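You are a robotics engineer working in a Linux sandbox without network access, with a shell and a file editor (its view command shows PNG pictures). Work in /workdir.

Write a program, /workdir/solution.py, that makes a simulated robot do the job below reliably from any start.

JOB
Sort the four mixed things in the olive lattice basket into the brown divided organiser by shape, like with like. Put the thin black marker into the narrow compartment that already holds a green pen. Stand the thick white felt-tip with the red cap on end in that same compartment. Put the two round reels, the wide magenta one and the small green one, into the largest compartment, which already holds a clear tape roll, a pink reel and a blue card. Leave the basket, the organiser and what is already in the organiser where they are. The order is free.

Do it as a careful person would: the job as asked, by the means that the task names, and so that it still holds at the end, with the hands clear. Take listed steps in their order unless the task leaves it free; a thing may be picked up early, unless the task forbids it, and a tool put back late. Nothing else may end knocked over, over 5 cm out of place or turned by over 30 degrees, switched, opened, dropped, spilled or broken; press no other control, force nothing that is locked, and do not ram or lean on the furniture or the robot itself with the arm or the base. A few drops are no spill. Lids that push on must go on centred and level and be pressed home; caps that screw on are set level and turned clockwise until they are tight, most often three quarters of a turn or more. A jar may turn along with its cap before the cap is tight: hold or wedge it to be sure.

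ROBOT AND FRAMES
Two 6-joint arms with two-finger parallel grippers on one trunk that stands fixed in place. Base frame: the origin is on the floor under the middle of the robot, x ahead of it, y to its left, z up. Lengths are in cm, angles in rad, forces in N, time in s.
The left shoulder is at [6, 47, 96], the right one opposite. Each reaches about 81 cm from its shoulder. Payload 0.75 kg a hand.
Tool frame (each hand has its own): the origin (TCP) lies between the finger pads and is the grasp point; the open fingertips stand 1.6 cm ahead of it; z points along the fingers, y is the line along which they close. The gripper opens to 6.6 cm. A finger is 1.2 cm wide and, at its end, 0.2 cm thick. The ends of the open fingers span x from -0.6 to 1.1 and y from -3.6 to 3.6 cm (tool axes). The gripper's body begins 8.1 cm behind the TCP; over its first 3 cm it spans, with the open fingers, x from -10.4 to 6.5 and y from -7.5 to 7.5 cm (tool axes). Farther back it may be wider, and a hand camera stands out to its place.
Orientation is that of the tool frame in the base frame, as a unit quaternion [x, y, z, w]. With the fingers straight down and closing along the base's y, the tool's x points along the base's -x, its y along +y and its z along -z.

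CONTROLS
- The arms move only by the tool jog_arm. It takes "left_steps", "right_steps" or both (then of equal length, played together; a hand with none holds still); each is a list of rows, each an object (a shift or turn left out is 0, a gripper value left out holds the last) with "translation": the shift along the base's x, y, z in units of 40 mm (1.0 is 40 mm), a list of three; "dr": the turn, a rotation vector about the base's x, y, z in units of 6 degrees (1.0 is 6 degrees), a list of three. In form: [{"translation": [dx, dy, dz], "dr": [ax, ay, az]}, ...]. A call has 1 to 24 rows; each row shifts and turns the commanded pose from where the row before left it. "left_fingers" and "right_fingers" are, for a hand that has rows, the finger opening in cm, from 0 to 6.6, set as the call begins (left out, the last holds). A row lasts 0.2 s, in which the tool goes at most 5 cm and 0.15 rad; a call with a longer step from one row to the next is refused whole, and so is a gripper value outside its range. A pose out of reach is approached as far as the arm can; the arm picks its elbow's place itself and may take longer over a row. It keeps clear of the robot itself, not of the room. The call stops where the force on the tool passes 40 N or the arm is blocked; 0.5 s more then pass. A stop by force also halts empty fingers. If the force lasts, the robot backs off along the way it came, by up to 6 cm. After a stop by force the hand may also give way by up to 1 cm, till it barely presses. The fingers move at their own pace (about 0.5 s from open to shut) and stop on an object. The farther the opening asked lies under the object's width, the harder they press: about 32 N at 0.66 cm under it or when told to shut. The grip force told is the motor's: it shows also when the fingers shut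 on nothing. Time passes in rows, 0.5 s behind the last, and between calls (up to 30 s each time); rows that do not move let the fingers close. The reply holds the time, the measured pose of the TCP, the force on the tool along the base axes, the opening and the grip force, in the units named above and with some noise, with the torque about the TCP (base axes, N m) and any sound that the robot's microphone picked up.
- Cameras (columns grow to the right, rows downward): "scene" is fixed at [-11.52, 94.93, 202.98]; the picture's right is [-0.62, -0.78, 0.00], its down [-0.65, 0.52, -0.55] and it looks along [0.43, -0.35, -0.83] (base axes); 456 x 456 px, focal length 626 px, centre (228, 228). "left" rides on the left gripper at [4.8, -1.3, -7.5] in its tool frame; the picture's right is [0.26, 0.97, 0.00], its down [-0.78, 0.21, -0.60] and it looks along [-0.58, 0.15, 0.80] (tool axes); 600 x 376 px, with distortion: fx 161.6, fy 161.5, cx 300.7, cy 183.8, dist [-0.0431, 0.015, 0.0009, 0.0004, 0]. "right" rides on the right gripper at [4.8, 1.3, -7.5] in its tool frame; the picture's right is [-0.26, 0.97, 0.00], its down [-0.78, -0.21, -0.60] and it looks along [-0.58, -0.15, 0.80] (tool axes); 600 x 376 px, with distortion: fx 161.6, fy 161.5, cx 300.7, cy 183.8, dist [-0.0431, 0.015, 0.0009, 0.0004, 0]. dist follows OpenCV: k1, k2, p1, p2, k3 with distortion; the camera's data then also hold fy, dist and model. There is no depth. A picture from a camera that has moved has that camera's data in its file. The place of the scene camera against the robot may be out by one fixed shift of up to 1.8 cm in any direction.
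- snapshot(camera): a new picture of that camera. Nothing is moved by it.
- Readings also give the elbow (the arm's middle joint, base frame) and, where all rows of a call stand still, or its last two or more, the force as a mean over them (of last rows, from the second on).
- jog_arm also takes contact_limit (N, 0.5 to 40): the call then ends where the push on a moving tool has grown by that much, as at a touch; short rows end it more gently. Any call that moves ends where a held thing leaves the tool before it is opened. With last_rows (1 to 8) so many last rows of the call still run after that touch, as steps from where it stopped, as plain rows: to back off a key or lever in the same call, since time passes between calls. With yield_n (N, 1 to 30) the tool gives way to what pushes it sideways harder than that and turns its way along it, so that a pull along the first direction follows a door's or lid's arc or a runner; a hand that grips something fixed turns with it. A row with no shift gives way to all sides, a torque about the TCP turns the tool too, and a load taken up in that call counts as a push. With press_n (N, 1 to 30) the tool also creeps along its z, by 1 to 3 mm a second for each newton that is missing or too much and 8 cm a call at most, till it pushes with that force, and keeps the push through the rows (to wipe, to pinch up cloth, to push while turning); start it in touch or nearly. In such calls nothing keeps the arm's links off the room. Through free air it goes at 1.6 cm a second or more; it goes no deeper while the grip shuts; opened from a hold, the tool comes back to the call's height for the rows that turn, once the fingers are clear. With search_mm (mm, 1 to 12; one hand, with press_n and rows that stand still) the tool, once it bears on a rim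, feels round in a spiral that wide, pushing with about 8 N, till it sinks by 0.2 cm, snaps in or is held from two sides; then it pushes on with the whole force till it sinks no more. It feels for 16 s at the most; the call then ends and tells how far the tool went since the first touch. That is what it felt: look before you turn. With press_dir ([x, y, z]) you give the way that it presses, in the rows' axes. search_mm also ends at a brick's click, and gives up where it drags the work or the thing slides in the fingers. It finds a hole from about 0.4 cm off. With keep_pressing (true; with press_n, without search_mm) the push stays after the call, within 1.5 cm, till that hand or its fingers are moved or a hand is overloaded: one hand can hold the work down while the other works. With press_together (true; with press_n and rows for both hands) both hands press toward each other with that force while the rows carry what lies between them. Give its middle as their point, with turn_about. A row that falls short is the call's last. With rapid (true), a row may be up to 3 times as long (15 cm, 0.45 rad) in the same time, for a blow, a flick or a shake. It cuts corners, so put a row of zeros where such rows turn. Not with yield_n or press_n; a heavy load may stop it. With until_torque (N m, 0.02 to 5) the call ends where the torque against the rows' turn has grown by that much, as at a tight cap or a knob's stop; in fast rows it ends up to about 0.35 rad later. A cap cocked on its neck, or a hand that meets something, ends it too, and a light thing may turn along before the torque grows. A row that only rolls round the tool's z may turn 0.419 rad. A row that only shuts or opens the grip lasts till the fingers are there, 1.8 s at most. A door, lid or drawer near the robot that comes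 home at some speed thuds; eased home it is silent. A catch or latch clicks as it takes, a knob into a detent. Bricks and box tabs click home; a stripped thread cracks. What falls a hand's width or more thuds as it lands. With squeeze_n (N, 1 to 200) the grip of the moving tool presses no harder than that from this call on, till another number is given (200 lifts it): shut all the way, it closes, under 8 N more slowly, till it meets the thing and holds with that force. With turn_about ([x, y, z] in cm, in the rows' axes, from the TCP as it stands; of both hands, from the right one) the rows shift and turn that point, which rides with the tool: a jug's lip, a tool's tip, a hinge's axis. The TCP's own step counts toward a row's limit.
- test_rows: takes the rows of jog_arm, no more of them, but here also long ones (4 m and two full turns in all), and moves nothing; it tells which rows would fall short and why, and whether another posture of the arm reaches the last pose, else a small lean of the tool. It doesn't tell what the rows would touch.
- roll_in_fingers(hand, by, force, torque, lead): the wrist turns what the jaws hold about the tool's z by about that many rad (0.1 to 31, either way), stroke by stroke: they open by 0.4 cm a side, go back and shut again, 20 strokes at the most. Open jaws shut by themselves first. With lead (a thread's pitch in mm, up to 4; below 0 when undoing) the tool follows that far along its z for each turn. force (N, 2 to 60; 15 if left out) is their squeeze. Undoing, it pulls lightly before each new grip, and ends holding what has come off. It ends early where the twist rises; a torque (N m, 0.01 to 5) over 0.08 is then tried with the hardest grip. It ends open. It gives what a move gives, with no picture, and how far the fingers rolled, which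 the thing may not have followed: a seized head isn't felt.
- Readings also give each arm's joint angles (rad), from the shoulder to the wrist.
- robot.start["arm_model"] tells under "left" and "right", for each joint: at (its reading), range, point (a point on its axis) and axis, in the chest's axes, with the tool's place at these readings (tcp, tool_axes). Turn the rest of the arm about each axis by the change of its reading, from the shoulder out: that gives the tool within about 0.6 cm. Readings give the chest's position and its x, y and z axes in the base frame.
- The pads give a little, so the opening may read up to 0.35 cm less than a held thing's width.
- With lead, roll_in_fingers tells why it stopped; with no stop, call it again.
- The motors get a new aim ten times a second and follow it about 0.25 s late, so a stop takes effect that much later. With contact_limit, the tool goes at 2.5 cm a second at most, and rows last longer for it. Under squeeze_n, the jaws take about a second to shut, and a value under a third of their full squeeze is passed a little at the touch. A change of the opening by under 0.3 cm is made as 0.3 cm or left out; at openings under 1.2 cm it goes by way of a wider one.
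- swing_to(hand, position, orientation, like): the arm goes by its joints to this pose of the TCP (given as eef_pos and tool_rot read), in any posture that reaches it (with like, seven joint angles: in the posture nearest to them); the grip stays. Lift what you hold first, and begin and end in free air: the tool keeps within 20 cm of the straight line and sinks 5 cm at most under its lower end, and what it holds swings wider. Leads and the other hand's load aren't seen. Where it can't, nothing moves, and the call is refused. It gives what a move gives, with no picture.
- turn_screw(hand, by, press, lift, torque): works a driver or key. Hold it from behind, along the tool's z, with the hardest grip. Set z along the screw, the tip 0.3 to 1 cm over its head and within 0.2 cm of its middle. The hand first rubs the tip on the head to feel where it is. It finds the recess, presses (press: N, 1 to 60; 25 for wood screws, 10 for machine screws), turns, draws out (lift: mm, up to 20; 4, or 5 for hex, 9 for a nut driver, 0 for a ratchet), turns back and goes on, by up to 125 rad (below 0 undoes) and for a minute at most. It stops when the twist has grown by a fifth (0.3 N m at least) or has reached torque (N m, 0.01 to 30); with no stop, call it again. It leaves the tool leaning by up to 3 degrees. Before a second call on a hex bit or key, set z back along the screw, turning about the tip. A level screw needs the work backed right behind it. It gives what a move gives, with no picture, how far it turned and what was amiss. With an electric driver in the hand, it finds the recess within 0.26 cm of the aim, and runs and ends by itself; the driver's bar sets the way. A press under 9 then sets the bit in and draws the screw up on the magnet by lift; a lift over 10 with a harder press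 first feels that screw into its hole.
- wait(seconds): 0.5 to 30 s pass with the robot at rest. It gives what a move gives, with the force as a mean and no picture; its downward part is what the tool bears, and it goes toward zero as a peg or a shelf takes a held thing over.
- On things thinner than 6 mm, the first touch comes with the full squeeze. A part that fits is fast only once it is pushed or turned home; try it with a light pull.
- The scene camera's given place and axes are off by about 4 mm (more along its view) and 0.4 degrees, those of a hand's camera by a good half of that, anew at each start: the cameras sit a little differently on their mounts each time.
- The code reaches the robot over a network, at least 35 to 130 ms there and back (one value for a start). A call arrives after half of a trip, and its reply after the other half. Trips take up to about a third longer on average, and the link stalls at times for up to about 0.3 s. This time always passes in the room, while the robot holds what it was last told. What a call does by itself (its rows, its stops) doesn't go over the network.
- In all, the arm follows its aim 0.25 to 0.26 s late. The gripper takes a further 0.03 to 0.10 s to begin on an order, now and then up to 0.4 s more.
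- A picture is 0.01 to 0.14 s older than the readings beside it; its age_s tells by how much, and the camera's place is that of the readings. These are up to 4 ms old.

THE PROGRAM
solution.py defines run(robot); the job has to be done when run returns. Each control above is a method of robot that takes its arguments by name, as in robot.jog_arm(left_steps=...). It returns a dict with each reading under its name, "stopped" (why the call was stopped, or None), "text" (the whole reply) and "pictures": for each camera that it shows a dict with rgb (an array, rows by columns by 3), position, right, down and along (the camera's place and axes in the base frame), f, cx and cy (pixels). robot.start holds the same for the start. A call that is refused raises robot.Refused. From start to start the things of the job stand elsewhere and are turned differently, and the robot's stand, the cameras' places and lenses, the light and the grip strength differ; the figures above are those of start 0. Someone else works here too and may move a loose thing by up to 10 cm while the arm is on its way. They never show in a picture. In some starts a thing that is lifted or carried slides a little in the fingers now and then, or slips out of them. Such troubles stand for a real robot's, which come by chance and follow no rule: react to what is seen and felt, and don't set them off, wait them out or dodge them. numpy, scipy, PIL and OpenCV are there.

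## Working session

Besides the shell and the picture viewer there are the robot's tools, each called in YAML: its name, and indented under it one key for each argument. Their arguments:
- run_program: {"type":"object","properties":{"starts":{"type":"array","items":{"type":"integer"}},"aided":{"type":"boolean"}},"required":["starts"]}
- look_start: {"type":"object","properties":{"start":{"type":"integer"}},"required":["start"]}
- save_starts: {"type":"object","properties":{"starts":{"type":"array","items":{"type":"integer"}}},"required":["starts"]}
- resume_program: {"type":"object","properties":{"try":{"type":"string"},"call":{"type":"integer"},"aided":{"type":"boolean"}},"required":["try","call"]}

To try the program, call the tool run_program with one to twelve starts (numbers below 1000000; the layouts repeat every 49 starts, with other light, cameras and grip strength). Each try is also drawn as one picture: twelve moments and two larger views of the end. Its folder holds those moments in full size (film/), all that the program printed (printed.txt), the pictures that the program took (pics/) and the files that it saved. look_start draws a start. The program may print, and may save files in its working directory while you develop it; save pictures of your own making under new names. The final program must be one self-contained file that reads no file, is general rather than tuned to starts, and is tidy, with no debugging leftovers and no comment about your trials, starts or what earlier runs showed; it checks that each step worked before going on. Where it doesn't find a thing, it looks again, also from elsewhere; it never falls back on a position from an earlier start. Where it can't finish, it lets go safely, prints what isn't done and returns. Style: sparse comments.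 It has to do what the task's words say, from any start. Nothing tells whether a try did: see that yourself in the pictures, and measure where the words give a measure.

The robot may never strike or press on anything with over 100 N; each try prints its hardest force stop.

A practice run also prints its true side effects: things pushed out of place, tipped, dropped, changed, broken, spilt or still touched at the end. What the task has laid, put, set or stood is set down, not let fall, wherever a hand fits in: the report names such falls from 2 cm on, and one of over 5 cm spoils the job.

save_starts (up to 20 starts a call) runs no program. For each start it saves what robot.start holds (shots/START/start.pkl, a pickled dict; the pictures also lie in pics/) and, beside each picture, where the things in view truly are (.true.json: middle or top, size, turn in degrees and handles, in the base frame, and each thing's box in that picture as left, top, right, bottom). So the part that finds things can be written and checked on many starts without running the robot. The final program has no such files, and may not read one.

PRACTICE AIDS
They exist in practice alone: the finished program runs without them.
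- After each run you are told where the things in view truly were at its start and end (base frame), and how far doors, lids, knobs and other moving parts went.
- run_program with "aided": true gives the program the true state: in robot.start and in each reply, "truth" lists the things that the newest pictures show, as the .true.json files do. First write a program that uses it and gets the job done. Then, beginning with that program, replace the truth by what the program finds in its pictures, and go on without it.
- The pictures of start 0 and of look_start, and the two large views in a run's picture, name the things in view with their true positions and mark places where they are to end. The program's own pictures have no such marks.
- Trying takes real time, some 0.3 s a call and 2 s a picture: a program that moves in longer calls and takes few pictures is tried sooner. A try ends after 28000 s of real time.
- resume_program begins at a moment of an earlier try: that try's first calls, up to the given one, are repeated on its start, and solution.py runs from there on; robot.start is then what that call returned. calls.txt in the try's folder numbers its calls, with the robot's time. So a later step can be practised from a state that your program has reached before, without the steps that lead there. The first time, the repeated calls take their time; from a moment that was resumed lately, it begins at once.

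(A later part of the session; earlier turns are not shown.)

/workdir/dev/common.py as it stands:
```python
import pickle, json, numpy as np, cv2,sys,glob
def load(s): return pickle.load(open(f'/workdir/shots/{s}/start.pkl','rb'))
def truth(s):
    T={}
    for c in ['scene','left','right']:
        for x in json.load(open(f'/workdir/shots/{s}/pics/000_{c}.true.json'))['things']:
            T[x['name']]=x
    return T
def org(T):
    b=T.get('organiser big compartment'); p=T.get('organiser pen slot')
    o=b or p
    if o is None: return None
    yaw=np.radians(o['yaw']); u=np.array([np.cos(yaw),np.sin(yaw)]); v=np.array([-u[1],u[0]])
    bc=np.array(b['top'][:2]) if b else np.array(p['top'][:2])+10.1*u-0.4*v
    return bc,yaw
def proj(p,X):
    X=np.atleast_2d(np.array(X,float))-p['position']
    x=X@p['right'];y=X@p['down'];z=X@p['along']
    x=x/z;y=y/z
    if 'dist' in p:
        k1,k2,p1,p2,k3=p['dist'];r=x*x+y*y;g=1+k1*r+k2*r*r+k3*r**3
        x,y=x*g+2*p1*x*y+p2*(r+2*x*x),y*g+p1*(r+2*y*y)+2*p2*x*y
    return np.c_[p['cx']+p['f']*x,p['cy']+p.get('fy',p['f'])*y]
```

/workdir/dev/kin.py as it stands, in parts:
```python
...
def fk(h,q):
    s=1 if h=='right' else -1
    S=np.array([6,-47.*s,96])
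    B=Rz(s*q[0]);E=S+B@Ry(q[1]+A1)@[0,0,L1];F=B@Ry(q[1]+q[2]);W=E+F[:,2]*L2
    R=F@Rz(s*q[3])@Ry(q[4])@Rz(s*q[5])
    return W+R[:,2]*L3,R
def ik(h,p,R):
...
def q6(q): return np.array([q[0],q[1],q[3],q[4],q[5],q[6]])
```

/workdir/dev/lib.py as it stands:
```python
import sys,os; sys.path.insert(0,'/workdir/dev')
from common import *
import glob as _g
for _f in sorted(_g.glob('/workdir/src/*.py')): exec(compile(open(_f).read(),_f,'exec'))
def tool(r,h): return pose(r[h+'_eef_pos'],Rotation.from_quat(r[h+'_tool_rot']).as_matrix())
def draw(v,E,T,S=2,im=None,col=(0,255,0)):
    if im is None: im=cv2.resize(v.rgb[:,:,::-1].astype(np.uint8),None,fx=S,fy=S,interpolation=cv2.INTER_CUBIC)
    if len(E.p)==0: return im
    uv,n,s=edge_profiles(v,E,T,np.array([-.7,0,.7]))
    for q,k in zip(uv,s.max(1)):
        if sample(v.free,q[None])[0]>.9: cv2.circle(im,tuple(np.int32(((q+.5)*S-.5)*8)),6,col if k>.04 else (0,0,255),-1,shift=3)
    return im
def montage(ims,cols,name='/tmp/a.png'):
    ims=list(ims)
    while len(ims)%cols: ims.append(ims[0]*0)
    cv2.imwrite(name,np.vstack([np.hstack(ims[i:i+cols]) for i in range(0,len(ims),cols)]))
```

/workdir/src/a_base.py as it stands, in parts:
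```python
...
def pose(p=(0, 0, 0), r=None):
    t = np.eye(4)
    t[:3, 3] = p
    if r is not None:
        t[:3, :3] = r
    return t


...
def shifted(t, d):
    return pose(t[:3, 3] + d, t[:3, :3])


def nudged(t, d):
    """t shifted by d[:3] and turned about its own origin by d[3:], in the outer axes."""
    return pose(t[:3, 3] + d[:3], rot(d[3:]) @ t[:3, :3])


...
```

run_program:
  starts: [3]
  aided: true

```text
start 3: the program ran to its end; ended at 113 s after 142 calls; force stops 0; side effects: none; picture: runs/007_start3/film.png
truly, at the start (base frame, cm): black marker middle [46.0, 10.0, 76.8], turned -90.0 degrees; marker pen middle [42.0, 10.0, 77.2], turned -90.0 degrees; magenta ribbon reel middle [36.7, 6.5, 77.1], turned -90.0 degrees; organiser big compartment top [29.7, -16.5, 76.6], turned 173.0 degrees; green thread reel middle [35.5, 12.0, 77.3], turned -90.0 degrees; pink ribbon middle [35.8, -16.9, 82.6], its own corners [[39.1, -21.8, 82.6], [39.5, -21.4, 82.6], [32.6, -11.9, 82.6], [32.1, -12.3, 82.6]], 100% lying open; narrow tape roll middle [26.7, -15.9, 80.6], turned -97.0 degrees; blue card sheet middle [33.5, -20.8, 80.9], its own corners [[36.3, -19.9, 76.6], [31.4, -18.9, 76.6], [30.8, -21.7, 85.1], [35.7, -22.5, 85.2]], 42% lying open; pink ribbon reel middle [26.7, -15.9, 80.2], turned -97.0 degrees; green pen middle [39.1, -16.4, 80.3], turned 80.0 degrees; long stick offcut middle [31.2, -24.2, 81.7], turned 170.0 degrees; long stick offcut middle [32.0, -24.3, 81.5], turned 170.0 degrees; half stick middle [31.4, -25.2, 81.3], turned 170.0 degrees; half stick middle [32.2, -25.4, 81.0], turned 170.0 degrees; brown desk organiser middle [31.3, -20.3, 79.3], turned 173.0 degrees; half stick middle [30.8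, -26.1, 81.4], turned 170.0 degrees
truly, at the end (base frame, cm): black marker middle [46.0, 10.0, 76.8], turned -90.0 degrees; marker pen middle [42.0, 10.0, 77.2], turned -90.0 degrees; magenta ribbon reel middle [36.7, 6.5, 77.1], turned -90.0 degrees; organiser big compartment top [29.7, -16.5, 76.6], turned 173.0 degrees; green thread reel middle [35.5, 12.0, 77.3], turned -90.0 degrees; stick stand with bows middle [51.0, 49.0, 81.9], turned -90.0 degrees; pink-lined stick pot middle [61.0, 47.0, 80.6], turned -90.0 degrees; white tape liner middle [63.5, -34.3, 83.2], its own corners [[64.1, -31.9, 83.1], [59.9, -39.2, 82.9], [61.8, -37.7, 83.1], [67.7, -30.5, 83.7]], 100% lying open; bead box lid middle [70.6, -38.1, 85.7], turned to -0.0 degrees (shut 0.0, open 150.0); round jute trivet middle [61.2, -54.2, 76.3], turned -90.0 degrees; turf offcut middle [63.9, 61.8, 76.3], turned -90.0 degrees; braided stick pot middle [71.0, 47.0, 81.0], turned -90.0 degrees; clear bead box middle [70.6, -38.1, 84.2], turned -140.0 degrees; white tape liner middle [68.8, -34.4, 83.1], its own corners [[68.4, -33.6, 83.1], [66.6, -36.2, 83.1], [71.5, -34.2, 83.2], [71.6, -33.2, 83.0]], 100% lying open; white tape liner middle [67.1, -30.9, 83.4], its own corners [[64.1, -27.2, 83.4], [69.1, -35.1, 83.0], [70.1, -34.6, 83.3], [66.4, -28.4, 83.9]], 100% lying open; stick stub middle [37.6, -27.3, 81.4], turned -10.0 degrees
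truly, parts that move: bead box lid turns from 0 (shut) to 150 (open) degrees: -0 at the start, -0 to -0 on the way, -0 at the end
clock: 113.1
left_eef_pos: [50.99, 50.38, 99.55]
left_tool_rot: [-0.005, 1.0, -0.021, 0.018]
left_ft_force: [-1.5, 0.2, -0.1]
left_mean force: [-0.86, -0.26, 0.22]
left_ft_torque: [0.0, -0.02, 0.01]
left_gripper_width: 6.59
left_finger_force: 0.0
left_joint angles: [-0.094, 0.304, 0.0, 1.379, 0.045, 1.428, -0.091]
left_elbow: [20.6, 48.39, 122.79]
right_eef_pos: [48.96, -46.04, 100.16]
right_tool_rot: [0.781, 0.394, 0.414, -0.252]
right_ft_force: [0.7, 1.3, -9.2]
right_mean force: [0.52, 1.77, -8.95]
right_ft_torque: [-0.31, -0.06, -0.29]
right_gripper_width: 6.59
right_finger_force: 0.0
right_joint angles: [-0.375, 0.14, 0.0, 1.922, 1.129, 1.176, 1.3]
right_elbow: [15.4, -50.7, 124.91]
right joints allow a turn about the tool's z of: [1.745, -4.363]
chest position: [0.01, 0.0, 96.0]
chest axes: [[1.0, 0.0, 0.0], [0.0, 1.0, 0.0], [0.0, 0.0, 1.0]]
```

```bash
cd /workdir && cat > /tmp/t.py <<'E'
import pickle,numpy as np,sys
sys.path.insert(0,'dev');from kin import *
try:
    import matplotlib;matplotlib.use('Agg');import matplotlib.pyplot as plt
except Exception as e: plt=None;print('no mpl')
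import cv2
L=pickle.load(open('runs/007_start3/log.pkl','rb'))
img=np.full((6*150,1200,3),255,np.uint8)
for k,h in enumerate(('left','right')):
    X=[l for l in L if l[0]==h]
    qc=np.array([l[1] for l in X]);qr=np.array([q6(l[2][h+'_joint angles']) for l in X])
    qi=np.array([min(ik(h,np.array(l[2][h+'_eef_pos']),Rot.from_quat(l[2][h+'_tool_rot']).as_matrix()),key=lambda q:np.abs(q-l[1]).sum()) for l in X])
    print(h,'ik-read',(qi-qr).mean(0).round(4),(qi-qr).std(0).round(4))
    e=qr-qc;print('err min',e.min(0).round(3),'max',e.max(0).round(3))
    for j in range(6):
        for a,c in ((qc,(255,0,0)),(qr,(0,0,255))):
            pts=np.c_[k*600+np.arange(len(a))*8+10,j*150+75-(a[:,j]-qc[0,j])*1000].astype(np.int32)
            cv2.polylines(img,[pts],False,c,1)
cv2.imwrite('/tmp/a.png',img)
E
python /tmp/t.py
```

```text
no mpl
left ik-read [-0.     -0.0019  0.0016  0.0001 -0.0003  0.0008] [0.0007 0.0009 0.0011 0.001  0.0011 0.0011]
err min [-0.008  0.003 -0.004 -0.008 -0.013 -0.01 ] max [0.005 0.047 0.018 0.007 0.009 0.006]
right ik-read [-0.0005 -0.0017  0.0015 -0.0013  0.0005  0.0012] [0.0008 0.001  0.0012 0.0012 0.0013 0.0011]
err min [-0.006  0.002 -0.011 -0.014 -0.009 -0.011] max [0.007 0.041 0.015 0.004 0.008 0.009]
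```

View /tmp/a.png

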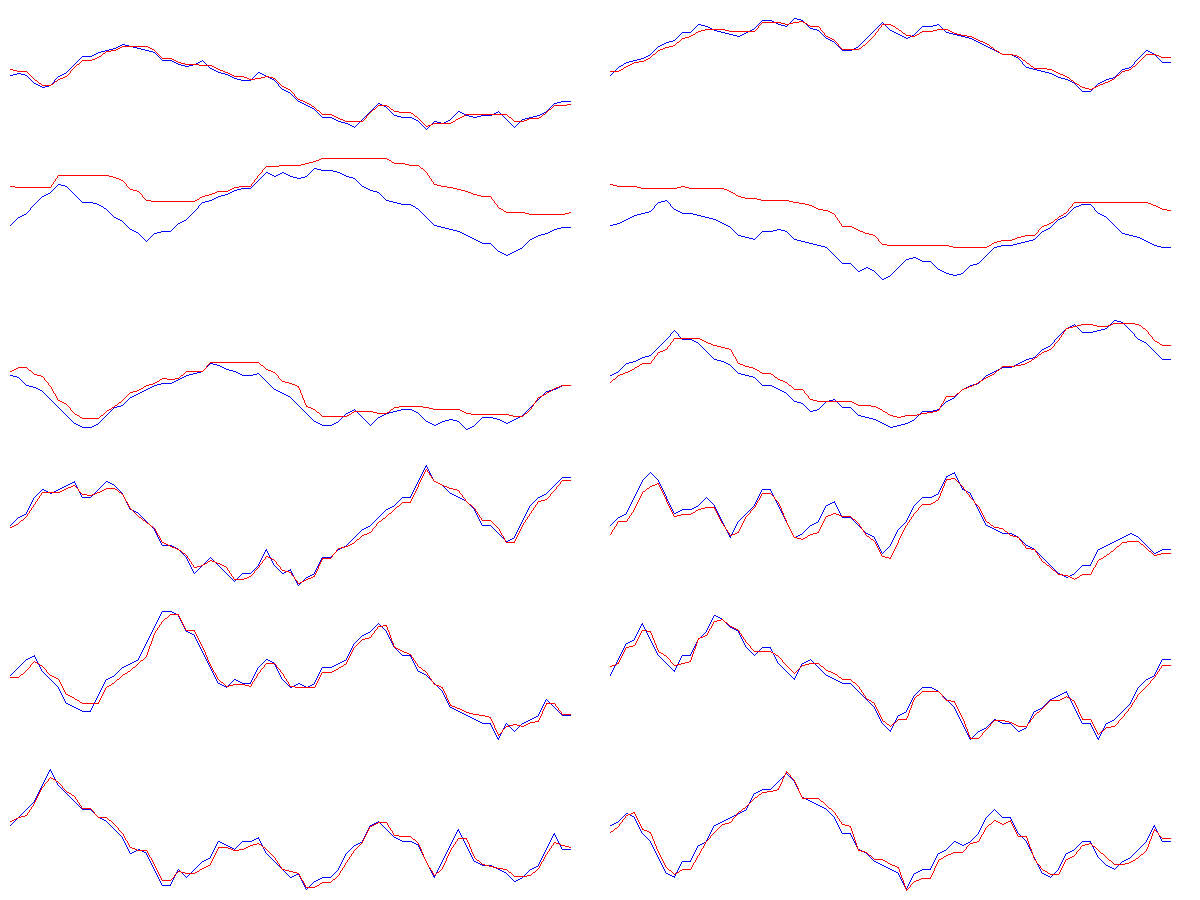

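```bash
cd /workdir && cp /tmp/orgfits.pkl dev/orgfits.pkl && cat > /tmp/t.py <<'E'
exec(open('/workdir/dev/lib.py').read())
import kin
from scipy.optimize import least_squares
F=pickle.load(open('dev/orgfits.pkl','rb'))
np.set_printoptions(precision=2,suppress=True,linewidth=150)
for s in (0,7,8):
    X=[f for f in F if f[0]==s and f[9]>0.75]
    h=X[0][3]
    rows=[]
    for (_,i,tag,h,r,p,M,O,d,m,cov) in X:
        T=tool(r,h);Tt=nudged(T,d);q=min(kin.ik(h,T[:3,3],T[:3,:3]),key=lambda q:np.abs(q-kin.q6(r[h+'_joint angles'])).sum())
        rows.append((tag,q,T,Tt,cov))
        print(s,i,tag,'q',q,'dp',d[:3],'dr',np.degrees(d[3:]),'tool dr',np.degrees(T[:3,:3].T@d[3:]),'sd',np.sqrt(np.diag(cov))[:3],round(m,2))
    for name,sig in (('joints',[.03]*6+[.001]*3+[1e-4]*3+[.001]*3),('joints+toolp',[.03]*6+[1]*3+[1e-4]*3+[.001]*3),('joints+basep',[.03]*6+[.001]*3+[1e-4]*3+[1]*3),('joints+tool',[.03]*6+[1]*3+[.03]*3+[.001]*3),('all',[.03]*6+[1]*3+[.03]*3+[1]*3)):
        sig=np.array(sig)
        def res(x,raw=False):
            out=[]
            for tag,q,T,Tt,cov in rows:
                P=shifted(pose(*kin.fk(h,q+x[:6]))@pose(x[6:9],rot(x[9:12])),x[12:15]);e=gap(P,Tt)
                C=cov+np.diag([.1**2]*3+[.005**2]*3)
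                out.append(e if raw else np.linalg.solve(np.linalg.cholesky(C),e))
            return np.array(out) if raw else np.r_[np.concatenate(out),x/sig]
        R=least_squares(res,np.zeros(15),loss='soft_l1',f_scale=2,x_scale=sig);e=res(R.x,True)
        print('  ',name,'cost %.0f'%R.cost,np.degrees(R.x[:6]),R.x[6:9],np.degrees(R.x[9:12]),R.x[12:],'rms',np.sqrt((e[:,:3]**2).mean()).round(2),np.degrees(np.sqrt((e[:,3:]**2).mean())).round(2))
E
python /tmp/t.py
```

```text
0 12 org q [-0.03  0.33  1.44 -0.    1.09  0.  ] dp [ 0.27 -0.18  0.14] dr [-3.14 -0.3   5.35] tool dr [ 1.51 -0.21 -6.02] sd [0.12 0.1  0.08] 0.98
0 13 reel q [-0.    0.69  1.14 -0.    1.08  0.02] dp [0.05 0.14 0.1 ] dr [-3.87 -0.66  5.44] tool dr [ 2.53 -0.57 -6.19] sd [0.04 0.03 0.02] 0.94
0 14 reel q [-0.    0.94  0.65 -0.    1.57  1.52] dp [0.01 0.   0.12] dr [-2.8  -0.95  4.9 ] tool dr [ 1.09  2.84 -4.85] sd [0.05 0.03 0.04] 0.94
0 15 reel q [-0.    0.95  0.63 -0.    1.58 -1.48] dp [0.08 0.   0.07] dr [-2.96 -0.89  5.07] tool dr [-0.59 -3.14 -5.  ] sd [0.05 0.08 0.02] 0.92
0 16 org q [-0.02  0.35  1.38  0.    1.16 -0.  ] dp [ 0.29 -0.19  0.15] dr [-2.99 -0.28  5.26] tool dr [ 1.6  -0.23 -5.84] sd [0.14 0.13 0.08] 0.98
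0 17 pen q [ 0.42  0.36  1.82 -1.41  0.9  -1.14] dp [-0.25  0.96 -0.55] dr [-5.36 -0.58  3.94] tool dr [ 1.37 -2.7  -5.94] sd [0.14 0.11 0.1 ] 1.0
0 18 pen q [ 0.42  0.42  1.85 -1.48  0.89 -1.04] dp [-0.34  1.04 -0.53] dr [-5.4  -0.8   4.29] tool dr [ 1.6  -2.55 -6.25] sd [0.09 0.07 0.08] 0.99
0 19 up q [ 0.43  0.32  1.79 -1.33  0.92 -1.28] dp [-0.21  0.8  -0.59] dr [-5.23 -0.65  3.87] tool dr [ 1.12 -2.68 -5.86] sd [0.17 0.13 0.12] 0.99
0 20 pen q [ 0.46  0.72  1.19 -1.06  1.6  -1.19] dp [-0.13  0.5  -0.79] dr [-3.47 -1.87  3.38] tool dr [ 1.76 -2.95 -3.9 ] sd [0.11 0.09 0.09] 0.99
0 21 pen q [ 0.46  0.77  1.21 -1.05  1.57 -1.12] dp [-0.22  0.59 -0.75] dr [-3.63 -2.03  3.56] tool dr [ 1.86 -3.06 -4.15] sd [0.08 0.06 0.09] 0.98
0 22 up q [ 0.46  0.72  1.13 -1.06  1.65 -1.27] dp [-0.1   0.49 -0.74] dr [-3.52 -1.98  3.15] tool dr [ 1.42 -3.08 -3.85] sd [0.13 0.11 0.11] 0.98
0 23 pen q [-0.09  0.28  1.99 -1.43 -0.58 -2.08] dp [0.31 1.02 0.42] dr [-5.32  1.18  4.15] tool dr [ 1.14  1.98 -6.46] sd [0.12 0.16 0.16] 0.97
0 24 pen q [-0.09  0.32  2.02 -1.3  -0.6  -2.24] dp [0.36 1.15 0.45] dr [-5.49  1.37  4.21] tool dr [ 1.27  1.83 -6.69] sd [0.09 0.12 0.13] 0.97
0 25 up q [-0.09  0.21  1.95 -1.63 -0.59 -1.85] dp [-0.13 -0.24  0.56] dr [-1.65 -0.04  3.17] tool dr [ 2.09  1.03 -2.71] sd [0.55 0.56 0.17] 0.94
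0 26 pen q [-0.22  0.55  1.5  -1.98 -1.3  -1.96] dp [ 0.24 -0.35  0.41] dr [0.19 2.34 2.4 ] tool dr [ 1.14 -0.82 -3.05] sd [0.35 0.43 0.36] 0.98
0 27 pen q [-0.22  0.6   1.51 -1.97 -1.28 -2.03] dp [ 0.26 -0.16  0.42] dr [0.27 2.27 2.62] tool dr [ 1.36 -0.87 -3.08] sd [0.27 0.33 0.32] 0.95
0 28 up q [-0.22  0.53  1.45 -2.   -1.35 -1.87] dp [ 0.12 -0.52  0.44] dr [0.2  2.13 2.44] tool dr [ 1.28 -0.68 -2.9 ] sd [0.38 0.49 0.39] 0.97
   joints cost 29 [-1.05 -0.11  0.11  2.86 -0.55  3.68] [ 0. -0. -0.] [-0. -0. -0.] [-0.  0. -0.] rms 0.32 1.17
   joints+toolp cost 28 [-1.06 -0.05  0.09  2.83 -0.62  3.72] [ 0.03 -0.05 -0.04] [-0. -0. -0.] [0. 0. 0.] rms 0.33 1.18
   joints+basep cost 28 [-0.91 -0.07  0.06  2.89 -0.51  3.8 ] [ 0. -0. -0.] [-0. -0. -0.] [-0.01  0.15  0.01] rms 0.32 1.18
   joints+tool cost 24 [-1.04 -0.1   0.09  2.86 -0.46  1.87] [ 0.02 -0.03  0.01] [-0.2  -0.26 -1.87] [ 0.  0. -0.] rms 0.32 1.13
   all cost 24 [-1.02 -0.16  0.15  2.86 -0.45  1.88] [ 0.03 -0.03 -0.  ] [-0.2  -0.26 -1.88] [ 0.03  0.01 -0.03] rms 0.32 1.13
7 10 org q [-0.66 -0.18  2.1  -0.    0.95 -0.  ] dp [ 0.39 -0.12 -0.04] dr [0.28 0.13 1.84] tool dr [-0.63  0.27 -1.73] sd [0.1  0.13 0.06] 0.97
7 11 reel q [-0.7   0.22  1.92  0.01  0.78 -0.05] dp [ 0.22 -0.05 -0.06] dr [ 0.15 -0.35  2.06] tool dr [-0.79 -0.18 -1.93] sd [0.04 0.07 0.02] 0.91
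7 12 reel q [-0.7   0.35  1.7   0.    1.11 -1.53] dp [ 0.1  -0.06  0.  ] dr [ 0.79 -0.61  1.86] tool dr [-0.09 -0.97 -1.87] sd [0.04 0.03 0.02] 0.92
7 13 reel q [-0.7   0.35  1.7  -0.    1.11  1.46] dp [ 0.23 -0.27 -0.01] dr [1.53 0.12 1.95] tool dr [ 0.95  1.18 -1.96] sd [0.06 0.06 0.04] 0.95
7 14 org q [-0.66 -0.19  2.04 -0.    1.02  0.01] dp [ 0.37 -0.17 -0.02] dr [0.56 0.07 1.95] tool dr [-0.89  0.4  -1.78] sd [0.11 0.15 0.06] 0.97
7 15 pen q [-1.27  0.23  2.03  1.38  1.01  1.04] dp [ 0.16 -0.28  0.13] dr [-2.15 -0.94  0.43] tool dr [-0.57  1.05 -2.06] sd [0.17 0.15 0.1 ] 0.97
7 16 pen q [-1.27  0.3   2.05  1.44  1.    0.93] dp [ 0.19 -0.39 -0.01] dr [-1.69 -0.83  0.28] tool dr [-0.5   0.92 -1.58] sd [0.14 0.1  0.08] 0.97
7 17 up q [-1.27  0.19  1.98  1.31  1.03  1.18] dp [-0.06 -0.71  0.06] dr [-0.6  -1.6   0.66] tool dr [ 0.41  1.6  -0.78] sd [0.22 0.21 0.08] 0.99
7 18 pen q [-1.27  0.57  1.47  1.    1.63  1.02] dp [ 0.09 -0.24 -0.03] dr [-1.21 -2.59  0.65] tool dr [-0.53  1.37 -2.54] sd [0.16 0.08 0.1 ] 0.99
7 19 pen q [-1.27  0.62  1.48  1.    1.6   0.96] dp [ 0.21 -0.26  0.04] dr [-1.32 -2.22  0.63] tool dr [-0.51  0.99 -2.42] sd [0.11 0.05 0.09] 0.98
7 20 up q [-1.27  0.56  1.42  1.    1.69  1.1 ] dp [ 0.04 -0.26 -0.1 ] dr [-1.18 -2.64  0.68] tool dr [-0.45  1.38 -2.59] sd [0.22 0.11 0.11] 0.98
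7 21 pen q [-0.68  0.09  2.27  1.23 -0.55  2.26] dp [-0.2   0.02 -0.41] dr [-1.14 -0.3   1.32] tool dr [ 1.12  1.19 -0.68] sd [0.46 0.34 0.17] 1.0
7 22 pen q [-0.67  0.14  2.29  1.09 -0.59  2.44] dp [-0.19 -0.07 -0.42] dr [-1.01 -0.35  1.07] tool dr [ 0.97  1.07 -0.47] sd [0.43 0.31 0.17] 0.99
7 23 up q [-0.67 -0.    2.23  1.47 -0.52  1.98] dp [-0.14 -0.04 -0.44] dr [-0.61  0.1   0.91] tool dr [ 0.64  0.57 -0.68] sd [0.53 0.44 0.19] 0.99
7 24 pen q [-0.5   0.34  1.86  1.92 -1.23  2.1 ] dp [-0.1  -0.01 -0.56] dr [ 1.02 -0.22  0.46] tool dr [ 0.33 -1.02 -0.39] sd [0.46 0.43 0.22] 0.99
7 25 pen q [-0.49  0.4   1.87  1.89 -1.21  2.18] dp [ 0.01  0.09 -0.41] dr [0.37 0.2  0.23] tool dr [ 0.06 -0.26 -0.4 ] sd [0.4  0.38 0.22] 1.0
7 26 up q [-0.49  0.31  1.81  1.96 -1.27  1.99] dp [-0.12 -0.18 -0.48] dr [1.63 0.13 0.65] tool dr [ 0.28 -1.43 -0.99] sd [0.5  0.37 0.22] 1.0
   joints cost 23 [-0.12  0.64 -0.69  0.83  0.29 -2.26] [-0. -0.  0.] [-0.  0. -0.] [ 0. -0. -0.] rms 0.16 0.67
   joints+toolp cost 21 [-0.17  0.44 -0.61  0.86  0.39 -2.27] [-0.11  0.01  0.09] [-0.  0. -0.] [ 0. -0.  0.] rms 0.14 0.64
   joints+basep cost 21 [-0.09  0.39 -0.38  0.81  0.26 -2.22] [-0. -0. -0.] [-0. -0. -0.] [ 0.1  -0.13 -0.03] rms 0.16 0.69
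   joints+tool cost 20 [-0.15  0.44 -0.61  0.82  0.37 -1.14] [-0.12  0.    0.07] [-0.09  0.15 -1.14] [ 0. -0. -0.] rms 0.15 0.63
   all cost 18 [ 0.05  0.03 -0.17  0.8   0.31 -1.05] [-0.13  0.01 -0.01] [-0.16  0.13 -1.05] [ 0.06 -0.27 -0.12] rms 0.14 0.62
8 12 org q [ 0.71  0.03  1.85  0.    0.98 -0.  ] dp [-0.01  0.34  0.22] dr [1.62 0.29 0.13] tool dr [-1.4  -0.83  0.27] sd [0.1  0.13 0.08] 0.95
8 13 reel q [ 0.74  0.43  1.59 -0.01  0.9   0.03] dp [-0.13  0.33  0.1 ] dr [ 1.13 -0.23 -0.26] tool dr [-0.63 -0.92  0.41] sd [0.02 0.04 0.02] 0.91
8 14 reel q [ 0.74  0.58  1.31 -0.01  1.26 -1.46] dp [-0.19  0.33  0.03] dr [1.57 0.14 0.02] tool dr [ 0.82 -1.35 -0.04] sd [0.05 0.08 0.03] 0.96
8 15 reel q [0.74 0.58 1.3  0.   1.27 1.52] dp [-0.25  0.29 -0.04] dr [ 2.18 -0.24 -0.16] tool dr [-1.71  1.37  0.13] sd [0.04 0.03 0.04] 0.98
8 16 org q [ 0.71  0.04  1.79 -0.    1.04  0.  ] dp [0.12 0.37 0.19] dr [1.65 0.62 0.18] tool dr [-1.65 -0.61  0.26] sd [0.12 0.15 0.08] 0.98
8 17 pen q [0.7  0.32 1.88 1.68 0.55 1.13] dp [ 0.21 -0.71 -0.33] dr [-0.71 -0.56 -2.43] tool dr [-2.49 -0.55  0.47] sd [0.3  0.33 0.11] 1.0
8 18 pen q [0.7  0.38 1.9  1.81 0.55 0.98] dp [ 0.32 -0.83 -0.36] dr [-0.66  0.04 -2.8 ] tool dr [-2.55 -0.65  1.18] sd [0.12 0.09 0.08] 0.99
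8 19 up q [0.7  0.29 1.84 1.49 0.55 1.35] dp [ 0.3  -0.49 -0.15] dr [-0.89 -0.54 -2.27] tool dr [-2.36 -0.67  0.46] sd [0.46 0.41 0.19] 1.0
8 20 pen q [0.56 0.63 1.36 1.16 1.29 1.25] dp [ 0.24 -0.18  0.08] dr [ 1.36 -0.59 -2.59] tool dr [-2.8   1.02  0.2 ] sd [0.46 0.32 0.19] 1.0
8 21 pen q [0.56 0.67 1.38 1.18 1.27 1.18] dp [ 0.25 -0.01 -0.02] dr [ 0.17 -0.72 -2.58] tool dr [-2.62 -0.14  0.54] sd [0.42 0.29 0.19] 1.0
8 22 up q [0.56 0.62 1.31 1.14 1.33 1.34] dp [ 0.23 -0.12  0.08] dr [ 1.42 -0.52 -2.27] tool dr [-2.46  1.18  0.08] sd [0.48 0.39 0.21] 1.0
8 23 pen q [ 1.17  0.49  1.67  1.78 -0.91  1.92] dp [-0.18 -1.42 -0.24] dr [-1.46  0.09 -2.49] tool dr [-2.86 -0.34 -0.1 ] sd [0.09 0.08 0.09] 0.95
8 24 pen q [ 1.17  0.5   1.7   1.72 -0.91  2.02] dp [-0.18 -1.43 -0.2 ] dr [-1.36 -0.   -2.59] tool dr [-2.92 -0.15 -0.02] sd [0.07 0.07 0.08] 0.94
8 25 up q [ 1.17  0.42  1.63  1.86 -0.94  1.79] dp [-0.23 -1.38 -0.33] dr [-1.52  0.45 -2.45] tool dr [-2.82 -0.73 -0.13] sd [0.2  0.16 0.15] 0.96
8 26 pen q [ 1.2   0.87  0.92  2.08 -1.67  1.85] dp [-0.68 -1.24 -0.2 ] dr [-1.51  2.08 -2.05] tool dr [-2.9  -0.94 -1.24] sd [0.12 0.15 0.21] 0.96
8 27 pen q [ 1.2   0.91  0.94  2.09 -1.65  1.91] dp [-0.76 -1.31 -0.09] dr [-1.48  1.74 -1.87] tool dr [-2.66 -0.64 -1.12] sd [0.11 0.1  0.18] 0.96
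8 28 up q [ 1.2   0.88  0.84  2.07 -1.72  1.75] dp [-0.76 -1.04 -0.36] dr [-2.16  1.8  -2.12] tool dr [-3.13 -0.42 -1.55] sd [0.15 0.12 0.13] 0.95
   joints cost 26 [-0.13 -0.74  1.41  1.46 -2.14 -0.55] [-0. -0. -0.] [-0.  0. -0.] [-0. -0.  0.] rms 0.13 0.35
   joints+toolp cost 25 [-0.14 -0.82  1.44  1.46 -2.11 -0.56] [-0.07  0.    0.01] [-0.  0. -0.] [-0. -0.  0.] rms 0.12 0.35
   joints+basep cost 17 [-0.14  0.3   0.58  1.43 -2.12 -0.47] [-0.  0.  0.] [-0.  0. -0.] [-0.21 -0.22  0.49] rms 0.1 0.38
   joints+tool cost 21 [-0.14 -0.79  1.41  1.43 -2.06 -0.28] [-0.12 -0.01 -0.02] [-0.22  0.28 -0.28] [-0. -0.  0.] rms 0.12 0.29
   all cost 10 [-0.11  0.26  0.49  1.39 -2.06 -0.24] [-0.1   0.    0.09] [-0.2   0.29 -0.24] [-0.26 -0.31  0.49] rms 0.08 0.31
```

```bash
cd /workdir
cat > /tmp/m.py <<'E'
exec(open('/workdir/dev/lib.py').read())
ims=[]
for s,idx in ((0,(4,8)),(8,(4,6)),(7,(1,4))):
    L=pickle.load(open(f'/workdir/runs/006_start{s}/log.pkl','rb'))
    for i in idx:
        ims.append(cv2.resize(np.ascontiguousarray(L[i][3]['rgb'][:180,170:410,::-1]),None,fx=2.6,fy=2.6,interpolation=cv2.INTER_CUBIC))
montage(ims,2)
E
python /tmp/m.py
```

```text
(no output)
```

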